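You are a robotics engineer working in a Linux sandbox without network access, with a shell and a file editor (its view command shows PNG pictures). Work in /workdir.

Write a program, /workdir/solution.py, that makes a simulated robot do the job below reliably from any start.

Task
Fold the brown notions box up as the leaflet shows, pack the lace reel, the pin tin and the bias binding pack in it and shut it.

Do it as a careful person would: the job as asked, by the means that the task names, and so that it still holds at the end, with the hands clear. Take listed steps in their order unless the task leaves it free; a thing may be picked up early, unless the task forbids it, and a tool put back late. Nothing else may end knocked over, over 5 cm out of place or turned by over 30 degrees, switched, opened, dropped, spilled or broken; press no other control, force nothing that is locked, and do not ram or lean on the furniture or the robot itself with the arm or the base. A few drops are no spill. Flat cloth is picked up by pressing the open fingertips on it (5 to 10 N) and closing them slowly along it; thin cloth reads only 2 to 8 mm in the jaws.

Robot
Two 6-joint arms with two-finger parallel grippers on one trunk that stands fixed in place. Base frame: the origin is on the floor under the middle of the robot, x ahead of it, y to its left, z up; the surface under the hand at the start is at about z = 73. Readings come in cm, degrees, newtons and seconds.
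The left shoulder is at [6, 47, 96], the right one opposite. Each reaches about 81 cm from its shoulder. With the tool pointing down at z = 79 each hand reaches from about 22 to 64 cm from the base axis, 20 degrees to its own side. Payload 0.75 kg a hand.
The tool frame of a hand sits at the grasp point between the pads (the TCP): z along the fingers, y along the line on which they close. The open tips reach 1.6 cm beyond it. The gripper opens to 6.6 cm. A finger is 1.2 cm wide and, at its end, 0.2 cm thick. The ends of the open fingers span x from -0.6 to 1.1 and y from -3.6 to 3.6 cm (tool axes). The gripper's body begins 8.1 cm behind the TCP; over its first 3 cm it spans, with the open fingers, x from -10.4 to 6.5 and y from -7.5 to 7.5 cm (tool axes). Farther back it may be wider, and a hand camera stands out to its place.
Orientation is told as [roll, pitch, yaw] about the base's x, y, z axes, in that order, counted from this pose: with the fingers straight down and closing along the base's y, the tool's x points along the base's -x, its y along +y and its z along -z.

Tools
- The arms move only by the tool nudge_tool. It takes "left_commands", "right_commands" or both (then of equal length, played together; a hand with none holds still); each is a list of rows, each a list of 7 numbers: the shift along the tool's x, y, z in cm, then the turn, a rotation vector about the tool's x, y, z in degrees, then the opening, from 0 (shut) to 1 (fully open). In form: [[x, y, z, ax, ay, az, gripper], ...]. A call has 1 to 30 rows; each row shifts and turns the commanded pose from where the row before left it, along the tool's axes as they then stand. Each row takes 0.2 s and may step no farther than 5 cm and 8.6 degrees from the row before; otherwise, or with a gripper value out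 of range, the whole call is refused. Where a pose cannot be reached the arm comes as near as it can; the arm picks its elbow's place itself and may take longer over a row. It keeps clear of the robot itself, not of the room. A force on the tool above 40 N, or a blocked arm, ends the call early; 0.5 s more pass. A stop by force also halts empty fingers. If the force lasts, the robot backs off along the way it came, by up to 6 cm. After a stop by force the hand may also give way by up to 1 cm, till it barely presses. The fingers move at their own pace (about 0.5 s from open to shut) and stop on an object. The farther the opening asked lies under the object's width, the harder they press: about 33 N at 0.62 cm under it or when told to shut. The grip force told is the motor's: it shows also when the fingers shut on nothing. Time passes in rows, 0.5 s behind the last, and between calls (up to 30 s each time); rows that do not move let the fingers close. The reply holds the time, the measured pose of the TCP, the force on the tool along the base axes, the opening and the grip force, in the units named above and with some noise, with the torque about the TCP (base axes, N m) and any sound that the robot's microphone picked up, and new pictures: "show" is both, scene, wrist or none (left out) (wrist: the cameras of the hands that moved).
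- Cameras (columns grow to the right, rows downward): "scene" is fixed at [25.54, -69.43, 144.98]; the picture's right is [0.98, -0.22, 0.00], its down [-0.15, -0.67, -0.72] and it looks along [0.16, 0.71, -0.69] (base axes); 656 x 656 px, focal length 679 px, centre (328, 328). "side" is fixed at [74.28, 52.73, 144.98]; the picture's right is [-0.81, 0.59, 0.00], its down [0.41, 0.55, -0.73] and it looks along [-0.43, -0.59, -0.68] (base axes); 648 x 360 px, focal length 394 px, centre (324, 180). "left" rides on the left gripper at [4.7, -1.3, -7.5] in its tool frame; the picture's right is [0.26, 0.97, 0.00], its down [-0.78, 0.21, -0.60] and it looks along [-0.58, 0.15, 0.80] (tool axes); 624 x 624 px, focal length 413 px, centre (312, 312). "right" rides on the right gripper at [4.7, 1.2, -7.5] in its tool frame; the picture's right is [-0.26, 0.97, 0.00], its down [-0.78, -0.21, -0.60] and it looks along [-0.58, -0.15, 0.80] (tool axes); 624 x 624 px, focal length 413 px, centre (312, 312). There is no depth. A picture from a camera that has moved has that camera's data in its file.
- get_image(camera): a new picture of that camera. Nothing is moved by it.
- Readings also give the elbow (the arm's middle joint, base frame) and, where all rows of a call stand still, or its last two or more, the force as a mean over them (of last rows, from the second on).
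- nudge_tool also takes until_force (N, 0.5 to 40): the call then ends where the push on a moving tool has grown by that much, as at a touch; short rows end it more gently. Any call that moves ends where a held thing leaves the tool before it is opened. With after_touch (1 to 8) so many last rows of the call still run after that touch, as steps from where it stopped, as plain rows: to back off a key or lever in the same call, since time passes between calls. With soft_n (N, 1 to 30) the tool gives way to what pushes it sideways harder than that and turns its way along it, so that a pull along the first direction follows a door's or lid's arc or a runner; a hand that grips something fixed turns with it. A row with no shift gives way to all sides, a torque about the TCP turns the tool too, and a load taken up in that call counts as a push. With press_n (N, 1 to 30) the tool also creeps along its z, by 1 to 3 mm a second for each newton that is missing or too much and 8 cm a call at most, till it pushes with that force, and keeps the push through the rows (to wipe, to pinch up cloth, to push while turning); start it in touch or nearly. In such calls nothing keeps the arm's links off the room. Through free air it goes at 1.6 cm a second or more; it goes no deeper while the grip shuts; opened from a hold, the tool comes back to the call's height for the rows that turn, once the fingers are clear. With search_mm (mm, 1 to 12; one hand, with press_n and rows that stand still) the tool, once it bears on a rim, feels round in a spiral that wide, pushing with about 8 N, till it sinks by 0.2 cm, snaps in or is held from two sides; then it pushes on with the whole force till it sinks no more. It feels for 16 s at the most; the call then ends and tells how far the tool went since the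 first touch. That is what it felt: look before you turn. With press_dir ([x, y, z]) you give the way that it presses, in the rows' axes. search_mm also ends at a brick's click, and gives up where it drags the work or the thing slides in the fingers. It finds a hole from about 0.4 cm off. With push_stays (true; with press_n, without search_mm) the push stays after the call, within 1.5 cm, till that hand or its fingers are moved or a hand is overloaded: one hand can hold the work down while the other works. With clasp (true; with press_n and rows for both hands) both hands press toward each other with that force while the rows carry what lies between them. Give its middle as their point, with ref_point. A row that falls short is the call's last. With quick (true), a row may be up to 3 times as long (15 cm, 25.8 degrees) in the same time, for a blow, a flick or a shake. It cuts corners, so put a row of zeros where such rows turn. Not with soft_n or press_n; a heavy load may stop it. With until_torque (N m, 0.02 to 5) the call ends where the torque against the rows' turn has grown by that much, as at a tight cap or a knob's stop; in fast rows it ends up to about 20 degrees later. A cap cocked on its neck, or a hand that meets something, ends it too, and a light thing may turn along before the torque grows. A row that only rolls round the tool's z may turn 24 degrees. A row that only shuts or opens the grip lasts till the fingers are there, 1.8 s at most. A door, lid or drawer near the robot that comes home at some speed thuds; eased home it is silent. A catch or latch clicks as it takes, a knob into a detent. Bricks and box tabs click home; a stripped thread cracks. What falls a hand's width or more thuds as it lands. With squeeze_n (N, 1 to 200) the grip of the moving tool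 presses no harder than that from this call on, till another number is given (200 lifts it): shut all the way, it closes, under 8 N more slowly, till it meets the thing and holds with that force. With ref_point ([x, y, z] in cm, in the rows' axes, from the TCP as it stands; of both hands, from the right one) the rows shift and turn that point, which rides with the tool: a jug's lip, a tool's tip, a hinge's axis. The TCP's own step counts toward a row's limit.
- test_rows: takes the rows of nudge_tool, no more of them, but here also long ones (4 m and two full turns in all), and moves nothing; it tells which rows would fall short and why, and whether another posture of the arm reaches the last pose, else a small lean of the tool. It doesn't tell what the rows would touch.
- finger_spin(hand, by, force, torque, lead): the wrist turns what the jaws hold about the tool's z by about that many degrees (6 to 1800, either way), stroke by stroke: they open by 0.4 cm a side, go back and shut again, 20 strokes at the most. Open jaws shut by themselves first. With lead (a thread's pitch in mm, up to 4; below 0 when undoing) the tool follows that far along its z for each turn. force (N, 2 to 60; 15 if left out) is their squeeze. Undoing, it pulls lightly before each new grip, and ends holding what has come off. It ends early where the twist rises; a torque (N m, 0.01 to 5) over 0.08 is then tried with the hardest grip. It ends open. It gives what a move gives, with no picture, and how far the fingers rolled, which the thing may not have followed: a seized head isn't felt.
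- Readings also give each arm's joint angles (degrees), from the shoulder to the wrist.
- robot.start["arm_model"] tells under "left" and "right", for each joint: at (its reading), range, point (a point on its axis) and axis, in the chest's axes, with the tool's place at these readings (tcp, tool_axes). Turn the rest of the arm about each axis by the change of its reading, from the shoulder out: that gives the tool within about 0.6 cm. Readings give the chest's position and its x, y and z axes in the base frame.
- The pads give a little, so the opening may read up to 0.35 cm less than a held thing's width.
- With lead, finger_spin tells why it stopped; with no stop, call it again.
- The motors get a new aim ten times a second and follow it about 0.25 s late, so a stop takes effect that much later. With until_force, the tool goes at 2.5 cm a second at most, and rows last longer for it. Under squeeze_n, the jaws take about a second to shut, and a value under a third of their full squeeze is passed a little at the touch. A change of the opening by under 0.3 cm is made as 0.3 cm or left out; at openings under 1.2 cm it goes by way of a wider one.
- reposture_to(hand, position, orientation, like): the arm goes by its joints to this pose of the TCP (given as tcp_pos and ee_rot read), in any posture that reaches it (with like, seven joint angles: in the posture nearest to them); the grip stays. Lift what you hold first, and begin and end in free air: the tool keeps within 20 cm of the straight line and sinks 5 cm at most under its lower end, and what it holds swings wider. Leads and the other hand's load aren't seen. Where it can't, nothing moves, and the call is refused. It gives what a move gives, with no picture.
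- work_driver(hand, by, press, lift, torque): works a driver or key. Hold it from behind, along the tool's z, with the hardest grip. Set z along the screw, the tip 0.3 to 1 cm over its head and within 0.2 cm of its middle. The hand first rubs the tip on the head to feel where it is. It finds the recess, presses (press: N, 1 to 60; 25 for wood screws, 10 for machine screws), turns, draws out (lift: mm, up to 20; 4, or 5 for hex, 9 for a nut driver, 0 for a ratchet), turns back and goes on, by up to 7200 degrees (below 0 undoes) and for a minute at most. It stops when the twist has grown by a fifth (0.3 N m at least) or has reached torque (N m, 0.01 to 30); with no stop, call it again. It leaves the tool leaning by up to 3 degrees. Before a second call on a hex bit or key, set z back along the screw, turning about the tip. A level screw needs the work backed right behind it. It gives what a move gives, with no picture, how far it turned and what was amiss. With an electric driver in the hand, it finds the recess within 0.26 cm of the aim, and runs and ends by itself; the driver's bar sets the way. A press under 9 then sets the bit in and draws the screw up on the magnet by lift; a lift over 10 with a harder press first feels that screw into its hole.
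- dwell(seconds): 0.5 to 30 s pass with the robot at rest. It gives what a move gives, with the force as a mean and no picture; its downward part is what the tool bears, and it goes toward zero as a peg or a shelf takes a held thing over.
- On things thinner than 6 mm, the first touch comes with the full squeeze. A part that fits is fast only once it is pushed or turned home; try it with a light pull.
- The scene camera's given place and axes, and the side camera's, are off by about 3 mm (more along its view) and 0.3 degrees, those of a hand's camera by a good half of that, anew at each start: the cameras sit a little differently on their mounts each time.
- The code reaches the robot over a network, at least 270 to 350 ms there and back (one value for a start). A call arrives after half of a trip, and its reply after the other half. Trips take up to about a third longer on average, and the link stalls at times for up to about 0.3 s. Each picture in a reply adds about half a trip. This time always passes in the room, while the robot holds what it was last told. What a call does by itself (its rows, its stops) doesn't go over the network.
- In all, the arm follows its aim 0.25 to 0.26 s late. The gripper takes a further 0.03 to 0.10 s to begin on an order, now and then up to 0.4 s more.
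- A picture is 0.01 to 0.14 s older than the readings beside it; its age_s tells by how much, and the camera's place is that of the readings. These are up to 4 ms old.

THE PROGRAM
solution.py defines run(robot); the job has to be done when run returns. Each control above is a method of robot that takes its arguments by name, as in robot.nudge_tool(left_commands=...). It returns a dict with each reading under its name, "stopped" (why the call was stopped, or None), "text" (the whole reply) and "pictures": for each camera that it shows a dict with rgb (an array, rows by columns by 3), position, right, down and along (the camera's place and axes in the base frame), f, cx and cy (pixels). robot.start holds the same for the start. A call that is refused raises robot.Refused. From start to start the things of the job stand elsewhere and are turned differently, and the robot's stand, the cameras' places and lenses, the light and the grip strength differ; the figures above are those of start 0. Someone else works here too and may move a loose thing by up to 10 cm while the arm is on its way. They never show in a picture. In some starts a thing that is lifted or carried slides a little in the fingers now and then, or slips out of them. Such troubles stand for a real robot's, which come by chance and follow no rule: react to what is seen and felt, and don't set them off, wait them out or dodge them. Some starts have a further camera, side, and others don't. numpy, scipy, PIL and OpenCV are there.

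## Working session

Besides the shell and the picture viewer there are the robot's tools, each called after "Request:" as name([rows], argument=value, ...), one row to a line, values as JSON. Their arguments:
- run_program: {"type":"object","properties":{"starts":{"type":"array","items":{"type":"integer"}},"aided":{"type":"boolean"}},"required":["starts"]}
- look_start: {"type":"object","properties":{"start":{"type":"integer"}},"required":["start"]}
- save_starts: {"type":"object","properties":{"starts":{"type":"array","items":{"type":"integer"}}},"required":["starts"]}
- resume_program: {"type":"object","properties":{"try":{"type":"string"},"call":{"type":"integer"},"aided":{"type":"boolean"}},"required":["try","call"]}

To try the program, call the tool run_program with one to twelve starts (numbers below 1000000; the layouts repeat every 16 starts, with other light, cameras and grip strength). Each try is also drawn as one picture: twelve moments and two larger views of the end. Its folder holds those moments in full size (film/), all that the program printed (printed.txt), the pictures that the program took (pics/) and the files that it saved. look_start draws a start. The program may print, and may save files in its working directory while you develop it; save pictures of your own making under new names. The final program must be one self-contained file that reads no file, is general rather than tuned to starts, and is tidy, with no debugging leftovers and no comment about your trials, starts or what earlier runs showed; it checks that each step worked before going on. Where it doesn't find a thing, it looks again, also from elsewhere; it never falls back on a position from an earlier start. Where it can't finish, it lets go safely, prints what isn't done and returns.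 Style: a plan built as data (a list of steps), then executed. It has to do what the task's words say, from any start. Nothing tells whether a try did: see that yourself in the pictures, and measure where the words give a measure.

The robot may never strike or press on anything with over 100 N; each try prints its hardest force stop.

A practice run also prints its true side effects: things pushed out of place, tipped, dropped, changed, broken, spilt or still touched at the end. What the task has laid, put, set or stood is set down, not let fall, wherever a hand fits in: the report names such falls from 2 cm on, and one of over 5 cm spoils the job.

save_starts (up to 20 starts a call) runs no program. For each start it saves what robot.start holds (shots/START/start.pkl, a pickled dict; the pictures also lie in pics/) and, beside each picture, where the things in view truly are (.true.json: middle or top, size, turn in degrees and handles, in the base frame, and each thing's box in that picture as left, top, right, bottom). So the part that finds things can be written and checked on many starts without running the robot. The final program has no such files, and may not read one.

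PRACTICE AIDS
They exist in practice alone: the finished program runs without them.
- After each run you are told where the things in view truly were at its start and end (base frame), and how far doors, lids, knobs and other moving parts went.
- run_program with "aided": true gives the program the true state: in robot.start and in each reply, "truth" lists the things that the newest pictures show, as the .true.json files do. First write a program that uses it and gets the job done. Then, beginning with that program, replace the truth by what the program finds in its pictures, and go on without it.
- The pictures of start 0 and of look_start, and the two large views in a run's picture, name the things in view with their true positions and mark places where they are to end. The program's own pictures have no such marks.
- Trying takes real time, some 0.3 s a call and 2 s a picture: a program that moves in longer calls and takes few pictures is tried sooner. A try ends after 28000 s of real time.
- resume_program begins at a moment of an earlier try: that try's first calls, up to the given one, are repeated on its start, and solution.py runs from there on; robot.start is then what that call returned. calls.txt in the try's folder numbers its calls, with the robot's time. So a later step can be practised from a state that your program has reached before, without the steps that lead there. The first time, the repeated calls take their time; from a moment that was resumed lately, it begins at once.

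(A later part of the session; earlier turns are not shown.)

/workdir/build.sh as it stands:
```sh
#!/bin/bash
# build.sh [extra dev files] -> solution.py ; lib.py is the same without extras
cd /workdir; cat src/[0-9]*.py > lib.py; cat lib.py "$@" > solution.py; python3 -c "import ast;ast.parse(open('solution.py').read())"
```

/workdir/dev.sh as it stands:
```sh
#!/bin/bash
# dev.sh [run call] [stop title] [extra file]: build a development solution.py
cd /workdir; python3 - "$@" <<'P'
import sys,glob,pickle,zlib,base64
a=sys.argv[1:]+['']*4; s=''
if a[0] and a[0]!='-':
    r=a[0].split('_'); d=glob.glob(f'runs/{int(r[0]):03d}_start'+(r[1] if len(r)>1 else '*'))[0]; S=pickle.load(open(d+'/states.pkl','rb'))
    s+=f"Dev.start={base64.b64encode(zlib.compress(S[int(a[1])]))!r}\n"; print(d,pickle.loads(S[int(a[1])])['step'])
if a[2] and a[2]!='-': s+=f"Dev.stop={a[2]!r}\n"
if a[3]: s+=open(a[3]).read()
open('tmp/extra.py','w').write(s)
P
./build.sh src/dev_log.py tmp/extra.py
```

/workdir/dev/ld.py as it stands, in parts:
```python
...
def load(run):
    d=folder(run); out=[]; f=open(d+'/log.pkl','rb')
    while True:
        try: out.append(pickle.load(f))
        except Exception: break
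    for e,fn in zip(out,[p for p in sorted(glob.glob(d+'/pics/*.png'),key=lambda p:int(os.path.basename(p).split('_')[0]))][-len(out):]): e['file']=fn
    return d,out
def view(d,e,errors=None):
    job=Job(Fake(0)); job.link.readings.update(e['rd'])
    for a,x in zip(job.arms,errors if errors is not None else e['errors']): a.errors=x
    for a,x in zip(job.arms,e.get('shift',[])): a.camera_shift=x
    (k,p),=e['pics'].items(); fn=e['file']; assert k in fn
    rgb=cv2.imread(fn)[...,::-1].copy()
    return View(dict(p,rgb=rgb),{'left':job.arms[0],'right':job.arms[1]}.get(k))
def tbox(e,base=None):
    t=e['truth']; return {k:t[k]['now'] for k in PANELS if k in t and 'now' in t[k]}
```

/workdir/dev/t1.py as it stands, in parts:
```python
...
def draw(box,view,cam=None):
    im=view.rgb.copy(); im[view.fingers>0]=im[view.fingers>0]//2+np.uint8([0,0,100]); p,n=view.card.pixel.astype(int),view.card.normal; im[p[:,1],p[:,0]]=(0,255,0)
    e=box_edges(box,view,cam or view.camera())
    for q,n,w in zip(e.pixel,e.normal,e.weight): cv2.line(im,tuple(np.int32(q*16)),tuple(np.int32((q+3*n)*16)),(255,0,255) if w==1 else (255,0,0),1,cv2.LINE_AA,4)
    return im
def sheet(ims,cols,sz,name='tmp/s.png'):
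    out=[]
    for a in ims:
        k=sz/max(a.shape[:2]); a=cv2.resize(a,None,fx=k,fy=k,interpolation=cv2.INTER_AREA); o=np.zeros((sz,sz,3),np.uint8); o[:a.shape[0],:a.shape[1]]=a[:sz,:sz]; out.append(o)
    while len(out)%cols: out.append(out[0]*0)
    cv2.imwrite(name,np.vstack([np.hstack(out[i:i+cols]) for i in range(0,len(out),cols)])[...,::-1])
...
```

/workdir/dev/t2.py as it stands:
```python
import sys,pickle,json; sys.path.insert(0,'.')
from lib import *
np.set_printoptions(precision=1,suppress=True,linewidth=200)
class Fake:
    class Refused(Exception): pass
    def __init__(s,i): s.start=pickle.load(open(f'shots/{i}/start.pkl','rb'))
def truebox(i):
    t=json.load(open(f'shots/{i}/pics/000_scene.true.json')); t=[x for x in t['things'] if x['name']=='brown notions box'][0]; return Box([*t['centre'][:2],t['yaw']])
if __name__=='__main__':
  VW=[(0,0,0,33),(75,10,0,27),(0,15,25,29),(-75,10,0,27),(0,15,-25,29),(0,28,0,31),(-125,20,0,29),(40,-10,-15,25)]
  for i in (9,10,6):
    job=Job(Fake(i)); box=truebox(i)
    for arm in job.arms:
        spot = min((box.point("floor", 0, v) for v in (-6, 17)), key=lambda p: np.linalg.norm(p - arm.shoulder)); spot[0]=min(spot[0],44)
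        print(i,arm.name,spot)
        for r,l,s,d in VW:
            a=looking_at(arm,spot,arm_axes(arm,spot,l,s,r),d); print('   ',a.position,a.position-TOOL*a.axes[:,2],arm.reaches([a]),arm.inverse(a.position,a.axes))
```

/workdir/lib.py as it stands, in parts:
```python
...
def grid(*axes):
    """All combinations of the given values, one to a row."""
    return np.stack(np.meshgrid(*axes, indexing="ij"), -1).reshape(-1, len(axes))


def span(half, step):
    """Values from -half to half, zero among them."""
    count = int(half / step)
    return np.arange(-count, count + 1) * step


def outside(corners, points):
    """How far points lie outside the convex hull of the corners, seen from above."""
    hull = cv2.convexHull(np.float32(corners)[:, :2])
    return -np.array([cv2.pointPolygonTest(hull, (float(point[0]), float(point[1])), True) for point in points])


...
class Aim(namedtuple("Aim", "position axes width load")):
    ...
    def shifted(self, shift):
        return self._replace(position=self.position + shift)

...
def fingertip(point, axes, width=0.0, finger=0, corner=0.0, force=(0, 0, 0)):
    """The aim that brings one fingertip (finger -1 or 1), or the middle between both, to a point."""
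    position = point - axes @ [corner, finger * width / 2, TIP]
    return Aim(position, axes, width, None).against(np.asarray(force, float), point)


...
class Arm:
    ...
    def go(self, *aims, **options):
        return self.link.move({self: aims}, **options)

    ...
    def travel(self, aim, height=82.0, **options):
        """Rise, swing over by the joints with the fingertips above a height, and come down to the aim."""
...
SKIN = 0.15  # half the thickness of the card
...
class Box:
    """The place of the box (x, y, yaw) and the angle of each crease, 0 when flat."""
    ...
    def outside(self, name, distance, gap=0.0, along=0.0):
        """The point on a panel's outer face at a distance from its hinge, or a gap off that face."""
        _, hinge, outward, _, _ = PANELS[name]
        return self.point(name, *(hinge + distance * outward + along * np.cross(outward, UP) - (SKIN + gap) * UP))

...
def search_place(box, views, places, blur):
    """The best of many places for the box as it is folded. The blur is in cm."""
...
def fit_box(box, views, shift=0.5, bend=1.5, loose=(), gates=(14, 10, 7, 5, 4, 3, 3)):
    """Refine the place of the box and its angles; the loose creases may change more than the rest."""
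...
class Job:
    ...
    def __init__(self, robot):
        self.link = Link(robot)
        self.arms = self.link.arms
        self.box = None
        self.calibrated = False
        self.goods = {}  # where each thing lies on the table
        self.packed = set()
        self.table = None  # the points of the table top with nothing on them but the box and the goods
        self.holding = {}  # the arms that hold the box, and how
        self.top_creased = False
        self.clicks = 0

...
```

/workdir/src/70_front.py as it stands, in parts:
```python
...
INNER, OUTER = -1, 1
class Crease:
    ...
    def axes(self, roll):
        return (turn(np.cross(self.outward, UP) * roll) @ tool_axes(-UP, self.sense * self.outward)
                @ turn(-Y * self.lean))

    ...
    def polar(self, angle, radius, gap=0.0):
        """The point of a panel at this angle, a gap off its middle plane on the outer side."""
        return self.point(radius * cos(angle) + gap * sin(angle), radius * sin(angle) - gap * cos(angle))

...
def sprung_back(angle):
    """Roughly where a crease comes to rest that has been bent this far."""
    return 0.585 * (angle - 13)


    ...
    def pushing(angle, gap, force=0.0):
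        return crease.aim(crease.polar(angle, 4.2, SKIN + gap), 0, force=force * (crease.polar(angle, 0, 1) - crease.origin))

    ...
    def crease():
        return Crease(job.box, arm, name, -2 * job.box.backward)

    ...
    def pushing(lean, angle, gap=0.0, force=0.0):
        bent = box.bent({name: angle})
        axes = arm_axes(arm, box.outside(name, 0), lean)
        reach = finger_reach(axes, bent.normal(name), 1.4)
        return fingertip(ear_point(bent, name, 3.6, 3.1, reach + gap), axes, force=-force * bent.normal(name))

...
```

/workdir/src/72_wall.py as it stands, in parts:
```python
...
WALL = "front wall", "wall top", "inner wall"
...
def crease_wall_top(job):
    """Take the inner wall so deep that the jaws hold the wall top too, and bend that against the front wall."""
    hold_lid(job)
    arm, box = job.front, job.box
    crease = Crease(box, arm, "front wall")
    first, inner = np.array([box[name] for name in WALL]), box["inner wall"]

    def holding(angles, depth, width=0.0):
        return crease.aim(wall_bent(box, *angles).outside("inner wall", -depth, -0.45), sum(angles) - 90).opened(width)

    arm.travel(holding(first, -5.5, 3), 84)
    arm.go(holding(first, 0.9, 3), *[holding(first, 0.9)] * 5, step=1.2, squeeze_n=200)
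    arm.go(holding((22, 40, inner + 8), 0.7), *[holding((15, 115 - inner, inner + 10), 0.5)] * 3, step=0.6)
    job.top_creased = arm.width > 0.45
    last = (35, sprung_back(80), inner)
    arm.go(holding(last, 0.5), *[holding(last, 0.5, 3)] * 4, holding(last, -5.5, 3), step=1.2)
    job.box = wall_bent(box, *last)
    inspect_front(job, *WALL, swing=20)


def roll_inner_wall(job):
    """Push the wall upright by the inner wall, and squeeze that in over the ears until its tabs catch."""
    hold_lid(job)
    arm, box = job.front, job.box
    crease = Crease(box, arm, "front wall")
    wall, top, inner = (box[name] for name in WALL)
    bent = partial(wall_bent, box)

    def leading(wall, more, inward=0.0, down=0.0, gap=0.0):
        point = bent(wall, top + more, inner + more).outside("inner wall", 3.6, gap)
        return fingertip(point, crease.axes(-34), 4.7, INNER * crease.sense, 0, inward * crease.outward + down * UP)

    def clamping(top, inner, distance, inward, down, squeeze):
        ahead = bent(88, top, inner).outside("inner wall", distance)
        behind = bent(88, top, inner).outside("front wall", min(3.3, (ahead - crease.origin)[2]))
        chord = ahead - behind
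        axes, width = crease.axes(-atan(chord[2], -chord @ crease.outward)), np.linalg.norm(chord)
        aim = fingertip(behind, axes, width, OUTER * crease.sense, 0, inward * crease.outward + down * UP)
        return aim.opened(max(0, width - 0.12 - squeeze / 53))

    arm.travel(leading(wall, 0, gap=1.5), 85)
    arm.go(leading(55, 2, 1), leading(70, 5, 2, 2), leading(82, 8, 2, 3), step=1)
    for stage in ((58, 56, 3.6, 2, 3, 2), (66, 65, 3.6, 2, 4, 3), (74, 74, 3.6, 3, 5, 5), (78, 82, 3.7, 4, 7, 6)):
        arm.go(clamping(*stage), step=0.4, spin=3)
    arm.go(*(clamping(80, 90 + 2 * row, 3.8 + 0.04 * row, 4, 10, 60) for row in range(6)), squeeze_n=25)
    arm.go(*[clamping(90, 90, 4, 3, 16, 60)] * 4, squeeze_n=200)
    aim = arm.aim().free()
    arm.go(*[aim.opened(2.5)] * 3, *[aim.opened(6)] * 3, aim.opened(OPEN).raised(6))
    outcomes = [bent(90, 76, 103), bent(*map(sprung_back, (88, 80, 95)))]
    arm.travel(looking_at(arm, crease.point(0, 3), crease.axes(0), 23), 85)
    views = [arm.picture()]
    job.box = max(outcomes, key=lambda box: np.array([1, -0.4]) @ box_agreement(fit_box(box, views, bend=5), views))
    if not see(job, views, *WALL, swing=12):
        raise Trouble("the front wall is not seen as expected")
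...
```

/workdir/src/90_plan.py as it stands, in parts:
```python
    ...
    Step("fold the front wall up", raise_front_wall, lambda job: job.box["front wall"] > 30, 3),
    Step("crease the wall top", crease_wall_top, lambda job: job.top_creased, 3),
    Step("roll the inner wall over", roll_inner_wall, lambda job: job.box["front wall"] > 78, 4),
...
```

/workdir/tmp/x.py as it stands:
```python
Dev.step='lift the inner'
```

Request:
resume_program(try="084_start5", call=276, aided=true)

```text
start 5: the program ran to its end; ended at 680 s after 46 calls; force stops 0; side effects: none; picture: runs/085_start5/film.png
truly, at the start (base frame, cm): brown notions box middle [43.2, -3.2, 73.1], turned -21.0 degrees; lace reel middle [71.1, 22.8, 73.9], turned 151.0 degrees; brown notions box inside top [43.3, -3.0, 73.3], turned -21.0 degrees; pin tin middle [35.5, -29.9, 73.9], turned 60.0 degrees; bias binding pack middle [41.3, 30.1, 73.8], turned -95.0 degrees; brown notions box inner wall middle [37.9, -17.0, 73.1], turned to 0.0 degrees (shut 90.0, open 0.0); brown notions box left front ear middle [29.5, -8.1, 73.1], turned to -0.0 degrees (shut 90.0, open 0.0); brown notions box wall top middle [38.9, -14.5, 73.1], turned to -0.0 degrees (shut 90.0, open 0.0); brown notions box front wall middle [39.9, -11.9, 73.1], turned to -0.0 degrees (shut 90.0, open 0.0); brown notions box left side middle [32.9, 0.8, 73.1], turned to 0.0 degrees (shut 90.0, open 0.0); brown notions box left back ear middle [36.2, 9.4, 73.1], turned to 0.0 degrees (shut 90.0, open 0.0); brown notions box left lid wing middle [40.5, 17.6, 73.1], turned to 0.0 degrees (shut 90.0, open 0.0); brown notions box right front ear middle [50.1, -16.0, 73.1], turned to -0.0 degrees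 (shut 90.0, open 0.0); brown notions box right side middle [53.6, -7.2, 73.1], turned to 0.0 degrees (shut 90.0, open 0.0); brown notions box lid middle [49.7, 13.7, 73.1], turned to -0.0 degrees (shut 90.0, open 0.0); brown notions box back wall middle [46.6, 5.5, 73.1], turned to -0.0 degrees (shut 90.0, open 0.0)
truly, at the end (base frame, cm): brown notions box middle [37.6, -14.2, 73.2], turned -2.0 degrees; lace reel middle [59.9, 29.1, 73.9], turned 153.0 degrees; brown notions box inside top [37.6, -14.0, 73.3], turned -2.0 degrees; pin tin middle [35.9, -36.1, 73.9], turned 80.0 degrees; bias binding pack middle [38.5, 35.0, 73.8], turned -18.0 degrees; brown notions box inner wall middle [37.3, -24.4, 78.4], turned to 25.2 degrees (shut 90.0, open 0.0); brown notions box wall top middle [37.3, -25.2, 75.9], turned to 55.9 degrees (shut 90.0, open 0.0); brown notions box left front ear middle [31.1, -21.1, 76.1], turned to 79.9 degrees (shut 90.0, open 0.0); brown notions box front wall middle [37.4, -23.2, 74.4], turned to 30.0 degrees (shut 90.0, open 0.0); brown notions box right front ear middle [43.7, -21.5, 76.1], turned to 79.2 degrees (shut 90.0, open 0.0); brown notions box left side middle [28.5, -13.9, 75.5], turned to 77.7 degrees (shut 90.0, open 0.0); brown notions box lid flap middle [38.4, 12.3, 73.2], turned to 1.3 degrees (shut 90.0, open 0.0); folded red blouse middle [46.8, 51.5, 75.7], turned -89.0 degrees; brown notions box right side middle [46.8, -14.4, 75.5], turned to 78.0 degrees (shut 90.0, open 0.0); folded red blouse middle [47.5, 50.7, 73.9], turned -91.0 degrees; brown notions box right back ear middle [44.4, -7.4, 76.1], turned to 81.1 degrees (shut 90.0, open 0.0)
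truly, parts that move: brown notions box inner wall turns from 90 (shut) to 0 (open) degrees: 0 at the start, 0 to 63.2 on the way, 25.2 at the end; brown notions box left front ear turns from 90 (shut) to 0 (open) degrees: -0 at the start, -0 to 87.3 on the way, 79.9 at the end; brown notions box wall top turns from 90 (shut) to 0 (open) degrees: -0 at the start, -0 to 99.8 on the way, 55.9 at the end; brown notions box front wall turns from 90 (shut) to 0 (open) degrees: -0 at the start, -0 to 81.6 on the way, 30 at the end; brown notions box left side turns from 90 (shut) to 0 (open) degrees: 0 at the start, 0 to 89.6 on the way, 77.7 at the end; brown notions box left back ear turns from 90 (shut) to 0 (open) degrees: 0 at the start, 0 to 0 on the way, 0 at the end; brown notions box left lid wing turns from 90 (shut) to 0 (open) degrees: 0 at the start, 0 to 0.2 on the way, 0.2 at the end; brown notions box right front ear turns from 90 (shut) to 0 (open) degrees: -0 at the start, -0 to 87.4 on the way, 79.2 at the end
276:lift the inner wall #287 t=594 [ 37.7 -14.1  -2.5] [ 0.2  0.2 -0.5] IW=32/31
287:fold the front wall up #295 t=615 [ 37.8 -14.2  -2.5] [ 0.2  0.  -0.5] FW=40/40 IW=37/33
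295:crease the wall top #302 t=633 [ 37.7 -14.3  -2.1] [ 0.1 -0.1 -0.1] FW=35/29! WT=40/51! IW=30/25!
302:crease the wall top #309 t=650 [ 37.8 -14.1  -2.2] [ 0.2  0.1 -0.2] WT=46/54! IW=29/25!
309:crease the wall top #316 t=668 [ 37.8 -14.1  -2.1] [ 0.2  0.1 -0.1] FW=34/30! WT=45/56! IW=31/25!
Not done: crease the wall top; roll the inner wall over; lock the tabs
```

```bash
cd /workdir && awk '$1>=288 && $1<=309' runs/085_start5/trace.txt | sed 's/crease the wal//;s/fold the front//' | cut -c1-150; cat > dev/ov.py <<'E'
# python3 dev/ov.py run n1 n2 .. : overlay truth angles (magenta) on the pictures of those calls
import sys; sys.path.insert(0,'dev')
from ld import *
d,L=load(sys.argv[1]); ns=list(map(int,sys.argv[2:])); ims=[]; known={}
for i,e in enumerate(L):
    known.update(tbox(e))
    if e['n'] in ns:
        v=view(d,e); b=Box(e['box'][0],{**e['box'][1],**known}); b=search_place(b,[v],b.place+grid(span(1.6,.4),span(1.6,.4),span(6,1.5)),.3); b=fit_box(b,[v],bend=0); ims.append(draw(b,v))
sheet(ims,min(2,len(ims)),624)
E
./build.sh; python3 dev/ov.py 85_5 295 302
```

```text
288  r rows=12 pn= tip=[ 37.   -29.01  74.34] off=[-0.08 -0.11  0.03] rot=[-0.   0.2  0.4] F=[-2.  0.  4.] w=3.96 g=0.0  
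289  r rows=11 pn= tip=[ 37.27 -27.63  75.59] off=[ 0.12 -0.07  0.23] rot=[ 0.1 -0.2 -0. ] F=[-2. -2. -3.] w=0.21 g=26.6  
290  r rows=17 pn= tip=[ 37.47 -19.74  80.65] off=[-0.01 -0.3   0.29] rot=[ 0.3  0.2 -0.5] F=[ 2.  2. -0.] w=0.18 g=26.9  
291  r rows=14 pn= tip=[ 37.36 -25.72  79.34] off=[ 0.13 -0.21 -0.04] rot=[-0.4 -0.   0.3] F=[ 8.  2. -2.] w=0.18 g=27.2  
292  r rows=7 pn= tip=[ 37.07 -25.6   83.27] off=[-0.15 -0.1  -0.12] rot=[-0.   0.4  0.2] F=[ 0. -0. -8.] w=6.57 g=0.1  
293  r rows=2 pn= tip=[ 37.19 -25.66  84.85] off=[-0.03 -0.16 -0.15] rot=[-0.3  0.4 -0.3] F=[ 1.  0. -8.] w=6.57 g=0.0  
294  r rows=4 pn= tip=[ 31.89 -24.92  87.93] off=[-0.1  -0.12 -0.04] rot=[-0.2  0.2  0.2] F=[ 0. -1. -6.] w=6.57 g=0.0  
296  r rows=6 pn= tip=[ 37.21 -26.26  82.08] off=[-0.05 -0.01 -0.03] rot=[-0.1  0.3 -0. ] F=[2. 1. 4.] w=2.97 g=0.0  
297  r rows=11 pn= tip=[ 37.24 -24.96  75.75] off=[-0.08 -0.19 -0.14] rot=[-0.1  0.1  0.1] F=[-6. -5.  6.] w=0.51 g=27.1  
298  r rows=15 pn= tip=[ 37.19 -25.55  74.66] off=[-0.11  0.27  0.12] rot=[ 0.4 -0.3  0.2] F=[-6. -7.  8.] w=0.33 g=26.5  
299  r rows=15 pn= tip=[ 37.27 -23.03  81.47] off=[-0.13 -0.09 -0.15] rot=[-0.   0.4  0.2] F=[ 0. -0. -7.] w=3.0 g=0.0  
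300  r rows=3 pn= tip=[ 37.31 -23.    84.84] off=[-0.09 -0.07 -0.16] rot=[0.2 0.2 0.1] F=[ 1. -1. -5.] w=3.0 g=0.1  
301  r rows=4 pn= tip=[ 32.08 -24.82  87.95] off=[ 0.02 -0.   -0.02] rot=[-0.2 -0.3 -0. ] F=[ 7.  6. -1.] w=6.6 g=0.1  
303  r rows=5 pn= tip=[ 37.3  -23.71  81.76] off=[-0.09 -0.17 -0.05] rot=[-0.1  0.3 -0.1] F=[-1. -2.  3.] w=3.0 g=0.1  
304  r rows=11 pn= tip=[ 37.35 -25.28  75.52] off=[ 0.01 -0.05 -0.12] rot=[ 0.1 -0.2  0. ] F=[2. 2. 4.] w=0.27 g=27.1  
305  r rows=12 pn= tip=[ 37.29 -25.55  74.68] off=[-0.03  0.32  0.15] rot=[ 0.4 -0.4  0.2] F=[-4. -6.  6.] w=0.33 g=27.0  
306  r rows=17 pn= tip=[ 37.28 -23.76  81.7 ] off=[-0.1  -0.14 -0.14] rot=[ 0.1  0.5 -0. ] F=[-0. -0. -7.] w=2.97 g=0.0  
307  r rows=3 pn= tip=[ 37.21 -23.74  84.84] off=[-0.17 -0.12 -0.16] rot=[0.  0.3 0. ] F=[-0. -1. -7.] w=2.97 g=0.1  
308  r rows=4 pn= tip=[ 32.06 -24.94  88.04] off=[-0.01  0.05  0.06] rot=[-0.2  0.1 -0.1] F=[ 6.  7. -1.] w=6.57 g=0.0  
```

View /workdir/tmp/s.png

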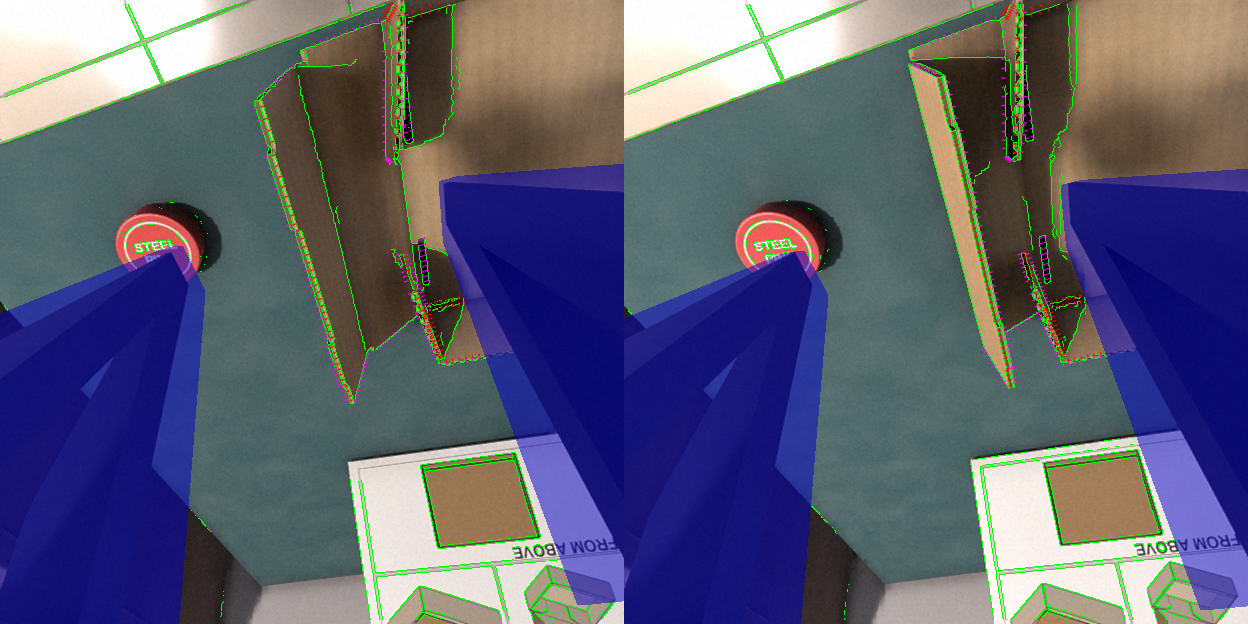

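```bash
cd /workdir && python3 - <<'E'
p='src/72_wall.py'; s=open(p).read()
s=s.replace('''    arm.go(holding((22, 40, inner + 8), 0.7), *[holding((15, 115 - inner, inner + 10), 0.5)] * 3, step=0.6)
    job.top_creased = arm.width > 0.45
    last = (35, sprung_back(80), inner)
''','''    arm.go(holding((34, 40, 15), 0.75), *[holding((30, 88, 15), 0.6)] * 3, step=0.6)
    last = (36, sprung_back(88), inner - 6)
''').replace("outside(\"inner wall\", -depth, -0.45)","outside(\"inner wall\", -depth, -0.3)")
open(p,'w').write(s)
p='src/50_job.py'; s=open(p).read()
s=s.replace("        self.top_creased = False\n","")
open(p,'w').write(s)
p='src/90_plan.py'; s=open(p).read()
s=s.replace("lambda job: job.top_creased",'lambda job: job.box["wall top"] + job.box["inner wall"] > 55')
open(p,'w').write(s)
E
echo "Dev.step='roll the inner'" > tmp/x.py; ./dev.sh 85_5 309 - tmp/x.py
```

```text
runs/085_start5 crease the wall top
```

Request:
resume_program(try="085_start5", call=309, aided=true)

```text
start 5: the program ran to its end; ended at 711 s after 31 calls; force stops 4, the hardest at 42 N; side effects: none; picture: runs/086_start5/film.png
truly, at the start (base frame, cm): brown notions box middle [43.2, -3.2, 73.1], turned -21.0 degrees; lace reel middle [71.1, 22.8, 73.9], turned 151.0 degrees; brown notions box inside top [43.3, -3.0, 73.3], turned -21.0 degrees; pin tin middle [35.5, -29.9, 73.9], turned 60.0 degrees; bias binding pack middle [41.3, 30.1, 73.8], turned -95.0 degrees; brown notions box inner wall middle [37.9, -17.0, 73.1], turned to 0.0 degrees (shut 90.0, open 0.0); brown notions box left front ear middle [29.5, -8.1, 73.1], turned to -0.0 degrees (shut 90.0, open 0.0); brown notions box wall top middle [38.9, -14.5, 73.1], turned to -0.0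 degrees (shut 90.0, open 0.0); brown notions box front wall middle [39.9, -11.9, 73.1], turned to -0.0 degrees (shut 90.0, open 0.0); brown notions box left side middle [32.9, 0.8, 73.1], turned to 0.0 degrees (shut 90.0, open 0.0); brown notions box left back ear middle [36.2, 9.4, 73.1], turned to 0.0 degrees (shut 90.0, open 0.0); brown notions box left lid wing middle [40.5, 17.6, 73.1], turned to 0.0 degrees (shut 90.0, open 0.0); brown notions box right front ear middle [50.1, -16.0, 73.1], turned to -0.0 degrees (shut 90.0, open 0.0); brown notions box right side middle [53.6, -7.2, 73.1], turned to 0.0 degrees (shut 90.0, open 0.0); brown notions box lid middle [49.7, 13.7, 73.1], turned to -0.0 degrees (shut 90.0, open 0.0); brown notions box back wall middle [46.6, 5.5, 73.1], turned to -0.0 degrees (shut 90.0, open 0.0)
truly, at the end (base frame, cm): brown notions box middle [40.5, -13.4, 73.2], turned 4.0 degrees; lace reel middle [59.9, 29.1, 73.9], turned 153.0 degrees; brown notions box inside top [40.5, -13.3, 73.3], turned 4.0 degrees; pin tin middle [35.9, -36.1, 73.9], turned 80.0 degrees; bias binding pack middle [38.5, 35.0, 73.8], turned -18.0 degrees; brown notions box inner wall middle [41.2, -22.7, 78.7], turned to 33.4 degrees (shut 90.0, open 0.0); brown notions box left front ear middle [34.8, -21.0, 76.1], turned to 79.4 degrees (shut 90.0, open 0.0); brown notions box wall top middle [41.4, -24.1, 76.4], turned to 54.3 degrees (shut 90.0, open 0.0); brown notions box front wall middle [41.2, -22.2, 74.6], turned to 37.5 degrees (shut 90.0, open 0.0); brown notions box left side middle [31.4, -14.1, 75.5], turned to 78.3 degrees (shut 90.0, open 0.0); brown notions box right front ear middle [47.4, -20.1, 76.1], turned to 79.0 degrees (shut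 90.0, open 0.0); brown notions box lid flap middle [38.5, 13.0, 73.2], turned to 0.6 degrees (shut 90.0, open 0.0); folded red blouse middle [46.8, 51.5, 75.7], turned -89.0 degrees; brown notions box left back ear middle [33.5, -7.1, 76.0], turned to 84.1 degrees (shut 90.0, open 0.0); folded red blouse middle [47.5, 50.7, 73.9], turned -91.0 degrees; brown notions box right side middle [49.6, -12.7, 75.5], turned to 78.6 degrees (shut 90.0, open 0.0)
truly, parts that move: brown notions box inner wall turns from 90 (shut) to 0 (open) degrees: 0 at the start, 0 to 63.2 on the way, 33.4 at the end; brown notions box left front ear turns from 90 (shut) to 0 (open) degrees: -0 at the start, -0 to 87.3 on the way, 79.4 at the end; brown notions box wall top turns from 90 (shut) to 0 (open) degrees: -0 at the start, -0 to 99.4 on the way, 54.3 at the end; brown notions box front wall turns from 90 (shut) to 0 (open) degrees: -0 at the start, -0 to 81.6 on the way, 37.5 at the end; brown notions box left side turns from 90 (shut) to 0 (open) degrees: 0 at the start, 0 to 80.2 on the way, 78.3 at the end; brown notions box left back ear turns from 90 (shut) to 0 (open) degrees: 0 at the start, 0 to 84.1 on the way, 84.1 at the end; brown notions box left lid wing turns from 90 (shut) to 0 (open) degrees: 0 at the start, 0 to 0.2 on the way, 0.2 at the end; brown notions box right front ear turns from 90 (shut) to 0 (open) degrees: -0 at the start, -0 to 87.4 on the way, 79 at the end
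   #311 stopped in row 10 (right hand): the force on the tool passed its limit at 42 N (the readings are from after th
309:roll the inner wall over #311 t=658 [ 37.8 -14.1  -2.2] 
roll the inner wall over: stopped in row 10 (right hand): the force on the tool passed its limit at 42 N (the readings are from after the stop); the commanded pose is now the measured one
   #317 stopped in row 10 (right hand): the force on the tool passed its limit at 40 N (the readings are from after th
315:roll the inner wall over #317 t=669 [ 37.8 -14.1  -2.2] 
roll the inner wall over: stopped in row 10 (right hand): the force on the tool passed its limit at 40 N (the readings are from after the stop); the commanded pose is now the measured one
   #323 stopped in row 10 (right hand): the force on the tool passed its limit at 40 N (the readings are from after th
321:roll the inner wall over #323 t=680 [ 37.8 -14.1  -2.2] 
roll the inner wall over: stopped in row 10 (right hand): the force on the tool passed its limit at 40 N (the readings are from after the stop); the commanded pose is now the measured one
   #329 stopped in row 10 (right hand): the force on the tool passed its limit at 40 N (the readings are from after th
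327:roll the inner wall over #329 t=691 [ 37.8 -14.1  -2.2] 
roll the inner wall over: stopped in row 10 (right hand): the force on the tool passed its limit at 40 N (the readings are from after the stop); the commanded pose is now the measured one
Not done: roll the inner wall over; lock the tabs
```

```bash
cd /workdir && head -4 runs/086_start5/trace.txt | cut -c1-190; cat dev/e29.py; grep -n "def hinge_tool" -A5 dev/*.py; grep -n "^def at" -A8 dev/*.py
```

```text
310 roll the inner r rows=13 pn= tip=[ 37.2  -27.58  79.12] off=[-0.07 -0.08 -0.  ] rot=[-0.3  0.1  0.1] F=[ 2. -0.  4.] w=4.68 g=0.0  
311 roll the inner r rows=10 pn= tip=[ 38.64 -21.49  78.4 ] off=[ 1.01 -1.93  0.74] rot=[-0.2 -0.7 -2. ] F=[ 5.  2. -1.] w=4.71 g=0.0 stopped in row 10 (right hand): the forc 
312 roll the inner l rows=2 pn= tip=[39.33 12.43 73.51] off=[ 0.36  0.16 -0.01] rot=[-0.3  0.2  1.1] F=[-2.  3. 19.] w=6.57 g=0.1  
313 roll the inner r rows=5 pn= tip=[ 38.69 -22.99  81.4 ] off=[0.19 0.16 0.51] rot=[ 0.2 -0.6  0.2] F=[ 8.  6. -6.] w=6.18 g=0.1  
def tuck(s,h):
    O,e,n=s.b.hinge('FW'); sg=1 if (frame(-UP,-e)[:,0]@(shoulder(h)-O))>0 else -1
    G=lambda *W,**kw:s.go(**{h:list(W)},**kw); B=s.b.but()
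    def lead(f,wt,iw,r,out=0): return B.but(FW=f,WT=wt,IW=iw).pt('IW',0,-12.41-r,-.15-out)
    def A(f,wt,iw,r,out=0,up=0,F=0,D=0,tilt=42,w=3.6):
        R=hinge_tool(-e,tilt,0,sg); return at(lead(f,wt,iw,r,out)+up*UP,R,w,sg,xc=0,F=F*e+D*UP)
    def P(wt,iw,r,F,D,N,hT=3.3):
        b=B.but(FW=88); l=lead(88,wt,iw,r); hT=min(hT,l[2]-O[2]); t=b.pt('FW',0,-6.9-hT,-.15); d=l-t
        R=hinge_tool(-e,np.degrees(np.arctan2(d[2],-d@e)),0,sg); w=np.linalg.norm(d)
        return at(t,R,w,-sg,g=max(0,w-.12-N/53),xc=0,F=F*e+D*UP)
    def say(tag=''):
        s.see(h,tag); p,R=s.true(h); w=s.rd[h+'_width']+.12; o=[]
        for k,f,v in(('IW',sg,-12.41),('FW',-sg,-6.9)):
            Q,c=s.b.T(k); x=Q.T@(p+R@[0,f*w/2,1.6]-c); o+=[v-x[1],-x[2]-.15]
        print('      r,gap,hT,gap',np.array(o),'left',s.rd['left_tcp_pos'],s.rd['left_ft_force'])
    def T(f,tilt,w=6.,out=0,back=0,hT=3.5,F=0):
        R=hinge_tool(-e,tilt,0,sg); p=B.but(FW=f).pt('FW',0,-6.9-hT,-.15-out)
        return at(p-back*R[:,2],R,w,-sg,xc=0,F=F*e)
    f,wt,iw=[s.b.ang[k] for k in('FW','WT','IW')]; K=dict(w=4.7,tilt=34); r=3.6
    s.travel(h,A(f,wt,iw,r,1.5,3,**K),z=84); G(A(f,wt,iw,r,1.5,**K),A(55,wt+2,iw+2,r,F=1,**K),A(70,wt+5,iw+5,r,F=2,D=2,**K),A(82,wt+8,iw+8,r,F=2,D=3,**K),step=1); say()
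    for wt,iw,r,F,D,N in((58,56,3.6,2,3,2),(66,65,3.6,2,4,3),(74,74,3.6,3,5,5),(78,82,3.7,4,7,6)):
        G(P(wt,iw,r,F,D,N),step=.4,turn=3); say(f'{wt} {iw}')
    G(*[P(80,90+2*i,3.8+.04*i,4,10,60) for i in range(6)],squeeze_n=25); say('shut')
    G(*[P(90,90,4,3,16,60)]*4,squeeze_n=200); say('down')
    p,R=s.arm[h].want(); G(*[(p,R,2.5)]*3,*[(p,R,6)]*3,(p+6*UP,R,6.6),log=0); s.see(h,'done')
def carry(s,h,sg=-1):
    O,e,n=s.b.hinge('FW'); G=lambda *W,**kw:s.go(**{h:list(W)},**kw)
    def P(f,rel,g=0,up=0):
        b=s.b.but(FW=f,WT=rel/2,IW=rel/2); z=hinge_tool(e,f+rel-90,0,sg)[:,2]
        return at(b.pt('IW',0,-12.4-2.5)+up*UP,hinge_tool(e,f+rel-90,0,sg),g=g,down=z)
    s.travel(h,P(0,82,4,4),z=78); G(P(0,82,4),*[P(0,82)]*4)
    G(P(15,80),P(30,74),P(45,66),step=1,squeeze_n=200); s.peek(h,'carry')
    G(P(60,58),P(75,52),P(90,48),step=1); s.peek(h,'carry')
    G(P(75,58),P(60,70),P(47,80),step=1,log=0); s.letgo(h); s.see(h,'done')
def run(robot):
    b=Ex(robot,9,[38.9,-18.3,-1],dict(LS=80,RS=80,LF=80,RF=80,FW=40,WT=42,IW=39),['right'])
    a=b.arm['left']; p,R=a.want(); a.g=0; a.aim=a.row(a.q,0,wrench((12*UP,R@[0,0,1.6])))[:2]
    tuck(b,'right')
dev/e11.py:2:def hinge_tool(e,phi,lam,sg): return rv(np.cross(e,UP)*phi)@frame(-UP,sg*e)@Ry(lam)
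dev/e11.py-3-def run(robot):
dev/e11.py-4-    b=Rob(robot,9,[44.59,-11.59,2.57]); h='right'
dev/e11.py-5-    b.anchor('left',[30,36,100],eul([0,0,0])); b.anchor(h,[35,-18,92],eul([0,0,30]))
dev/e11.py-6-    Z=Rz(b.box[2]); e=Z@[-1,0,0]; sg=1; O=b.B(-8.65,-2,.3)
dev/e11.py-7-    def P(phi,a,w,Fi=0,Fo=0,g=None,z=0,lam=0):
--
dev/h1.py:7:def hinge_tool(e,phi,lam,sg): return rv(np.cross(e,UP)*phi)@frame(-UP,sg*e)@Ry(lam)
dev/h1.py-8-def push(F,R): return wrench((np.asarray(F,float),R@[0,0,1.6]))
dev/ops.py:10:def at(p,R,w=0,f=0,F=None,g=None,down=-UP,xc=None):
dev/ops.py-11-    r=R@[corner(R,down) if xc is None else xc,f*w/2,1.6]
dev/ops.py-12-    return (p-r,R,w if g is None else g,np.zeros(6) if F is None else wrench((np.asarray(F,float),r)))
dev/ops.py-13-class Ex(Rob):
dev/ops.py-14-    def __init__(s,robot,st,pose,ang=None,hands=SIDE):
dev/ops.py-15-        Rob.__init__(s,robot,st,np.array(pose,float)); s.b=Box(pose,ang)
dev/ops.py-16-        for h in hands: s.anchor(h)
dev/ops.py-17-    def see(s,cam='scene',tag=''):
dev/ops.py-18-        t=s.look(cam,tag); s.b.pose=np.array(s.box,float)
```

```bash
cd /workdir && python3 - <<'E'
p='src/72_wall.py'; s=open(p).read()
a=s.index('    def leading('); b=s.index('    def clamping(')
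s=s[:a]+'''    def pushing(wall, gap=0.0, force=0.0):
        point = crease.polar(wall, 4.8, SKIN + gap) + crease.origin - crease.polar(max(wall, 56), 1.2)
        return fingertip(point, crease.axes(-34), 6.4, OUTER * crease.sense, 0, force * crease.outward)

'''+s[b:]
a=s.index('    arm.travel(leading('); b=s.index('    arm.go(*[clamping(90')
s=s[:a]+'''    arm.travel(pushing(wall, 0.7).shifted(-5 * crease.axes(-34)[:, 2]), 84)
    arm.go(pushing(wall, 0.7), pushing(55, 0, 2), pushing(72, 0, 4.5), *[pushing(89, 0, 7)] * 2, step=1)
    arm.go(*(clamping(*stage) for stage in ((48, 34, 3.7, 7, 0, 0), (60, 54, 3.7, 3.5, 3, 2), (68, 63, 3.7, 3, 4, 3),
                                            (76, 72, 3.7, 3, 5, 5), (78, 82, 3.7, 4, 7, 6))), step=0.4, spin=3)
    arm.go(*(clamping(80, 90 + 2 * row, 3.8 + 0.04 * row, 4, 10, 60) for row in range(6)), squeeze_n=25)
'''+s[b:]
s=s.replace("    wall, top, inner = (box[name] for name in WALL)\n    bent = partial(wall_bent, box)\n","    wall, bent = box[\"front wall\"], partial(wall_bent, box)\n")
s=s.replace("(30, 88, 15)","(30, 82, 20)").replace("(34, 40, 15)","(34, 40, 20)").replace("sprung_back(88), inner - 6","sprung_back(82), inner - 6")
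open(p,'w').write(s)
E
grep -n "def pushing" -A4 src/72_wall.py; cat > tmp/x.py <<'E'
PLAN=[s._replace(tries=1) if s.title.startswith('roll') else s for s in PLAN]
E
./dev.sh 85_5 295 - tmp/x.py
```

```text
71:    def pushing(wall, gap=0.0, force=0.0):
72-        point = crease.polar(wall, 4.8, SKIN + gap) + crease.origin - crease.polar(max(wall, 56), 1.2)
73-        return fingertip(point, crease.axes(-34), 6.4, OUTER * crease.sense, 0, force * crease.outward)
74-
75-    def clamping(top, inner, distance, inward, down, squeeze):
runs/085_start5 crease the wall top
```

Request:
resume_program(try="085_start5", call=295, aided=true)

```text
start 5: the program ran to its end; ended at 669 s after 22 calls; force stops 0; side effects: none; picture: runs/087_start5/film.png
truly, at the start (base frame, cm): brown notions box middle [43.2, -3.2, 73.1], turned -21.0 degrees; lace reel middle [71.1, 22.8, 73.9], turned 151.0 degrees; brown notions box inside top [43.3, -3.0, 73.3], turned -21.0 degrees; pin tin middle [35.5, -29.9, 73.9], turned 60.0 degrees; bias binding pack middle [41.3, 30.1, 73.8], turned -95.0 degrees; brown notions box inner wall middle [37.9, -17.0, 73.1], turned to 0.0 degrees (shut 90.0, open 0.0); brown notions box left front ear middle [29.5, -8.1, 73.1], turned to -0.0 degrees (shut 90.0, open 0.0); brown notions box wall top middle [38.9, -14.5, 73.1], turned to -0.0 degrees (shut 90.0, open 0.0); brown notions box front wall middle [39.9, -11.9, 73.1], turned to -0.0 degrees (shut 90.0, open 0.0); brown notions box left side middle [32.9, 0.8, 73.1], turned to 0.0 degrees (shut 90.0, open 0.0); brown notions box left back ear middle [36.2, 9.4, 73.1], turned to 0.0 degrees (shut 90.0, open 0.0); brown notions box left lid wing middle [40.5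, 17.6, 73.1], turned to 0.0 degrees (shut 90.0, open 0.0); brown notions box right front ear middle [50.1, -16.0, 73.1], turned to -0.0 degrees (shut 90.0, open 0.0); brown notions box right side middle [53.6, -7.2, 73.1], turned to 0.0 degrees (shut 90.0, open 0.0); brown notions box lid middle [49.7, 13.7, 73.1], turned to -0.0 degrees (shut 90.0, open 0.0); brown notions box back wall middle [46.6, 5.5, 73.1], turned to -0.0 degrees (shut 90.0, open 0.0)
truly, at the end (base frame, cm): brown notions box middle [37.6, -14.1, 73.2], turned -2.0 degrees; lace reel middle [59.9, 29.1, 73.9], turned 153.0 degrees; brown notions box inside top [37.6, -14.0, 73.3], turned -2.0 degrees; pin tin middle [35.9, -36.1, 73.9], turned 80.0 degrees; bias binding pack middle [38.5, 35.0, 73.8], turned -18.0 degrees; brown notions box inner wall middle [37.3, -24.3, 79.3], turned to 33.2 degrees (shut 90.0, open 0.0); brown notions box wall top middle [37.3, -24.8, 76.7], turned to 29.8 degrees (shut 90.0, open 0.0); brown notions box left front ear middle [31.0, -21.0, 76.2], turned to 79.7 degrees (shut 90.0, open 0.0); brown notions box front wall middle [37.4, -22.9, 74.8], turned to 41.7 degrees (shut 90.0, open 0.0); brown notions box right front ear middle [43.8, -21.5, 76.2], turned to 79.1 degrees (shut 90.0, open 0.0); brown notions box left side middle [28.4, -13.9, 75.5], turned to 75.8 degrees (shut 90.0, open 0.0); brown notions box lid flap middle [38.4, 12.3, 73.2], turned to 1.2 degrees (shut 90.0, open 0.0); folded red blouse middle [46.8, 51.5, 75.7], turned -89.0 degrees; brown notions box right side middle [46.8, -14.4, 75.5], turned to 76.1 degrees (shut 90.0, open 0.0); brown notions box left back ear middle [31.2, -7.1, 76.1], turned to 83.7 degrees (shut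 90.0, open 0.0); folded red blouse middle [47.5, 50.7, 73.9], turned -91.0 degrees
truly, parts that move: brown notions box inner wall turns from 90 (shut) to 0 (open) degrees: 0 at the start, 0 to 63.2 on the way, 33.2 at the end; brown notions box left front ear turns from 90 (shut) to 0 (open) degrees: -0 at the start, -0 to 87.3 on the way, 79.7 at the end; brown notions box wall top turns from 90 (shut) to 0 (open) degrees: -0 at the start, -0 to 74.5 on the way, 29.8 at the end; brown notions box front wall turns from 90 (shut) to 0 (open) degrees: -0 at the start, -0 to 81.6 on the way, 41.7 at the end; brown notions box left side turns from 90 (shut) to 0 (open) degrees: 0 at the start, 0 to 80.2 on the way, 75.8 at the end; brown notions box left back ear turns from 90 (shut) to 0 (open) degrees: 0 at the start, 0 to 83.7 on the way, 83.7 at the end; brown notions box left lid wing turns from 90 (shut) to 0 (open) degrees: 0 at the start, 0 to 0.2 on the way, 0.2 at the end; brown notions box right front ear turns from 90 (shut) to 0 (open) degrees: -0 at the start, -0 to 87.4 on the way, 79.1 at the end
295:crease the wall top #302 t=632 [ 37.8 -14.1  -2.3] [ 0.2  0.1 -0.3] FW=36/36 WT=38/38 IW=25/25
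302:roll the inner wall over #311 t=656 [ 37.8 -14.1  -2.3] [ 0.2  0.1 -0.3] FW=45/42 WT=40/30! IW=47/33!
Not done: roll the inner wall over; lock the tabs
```

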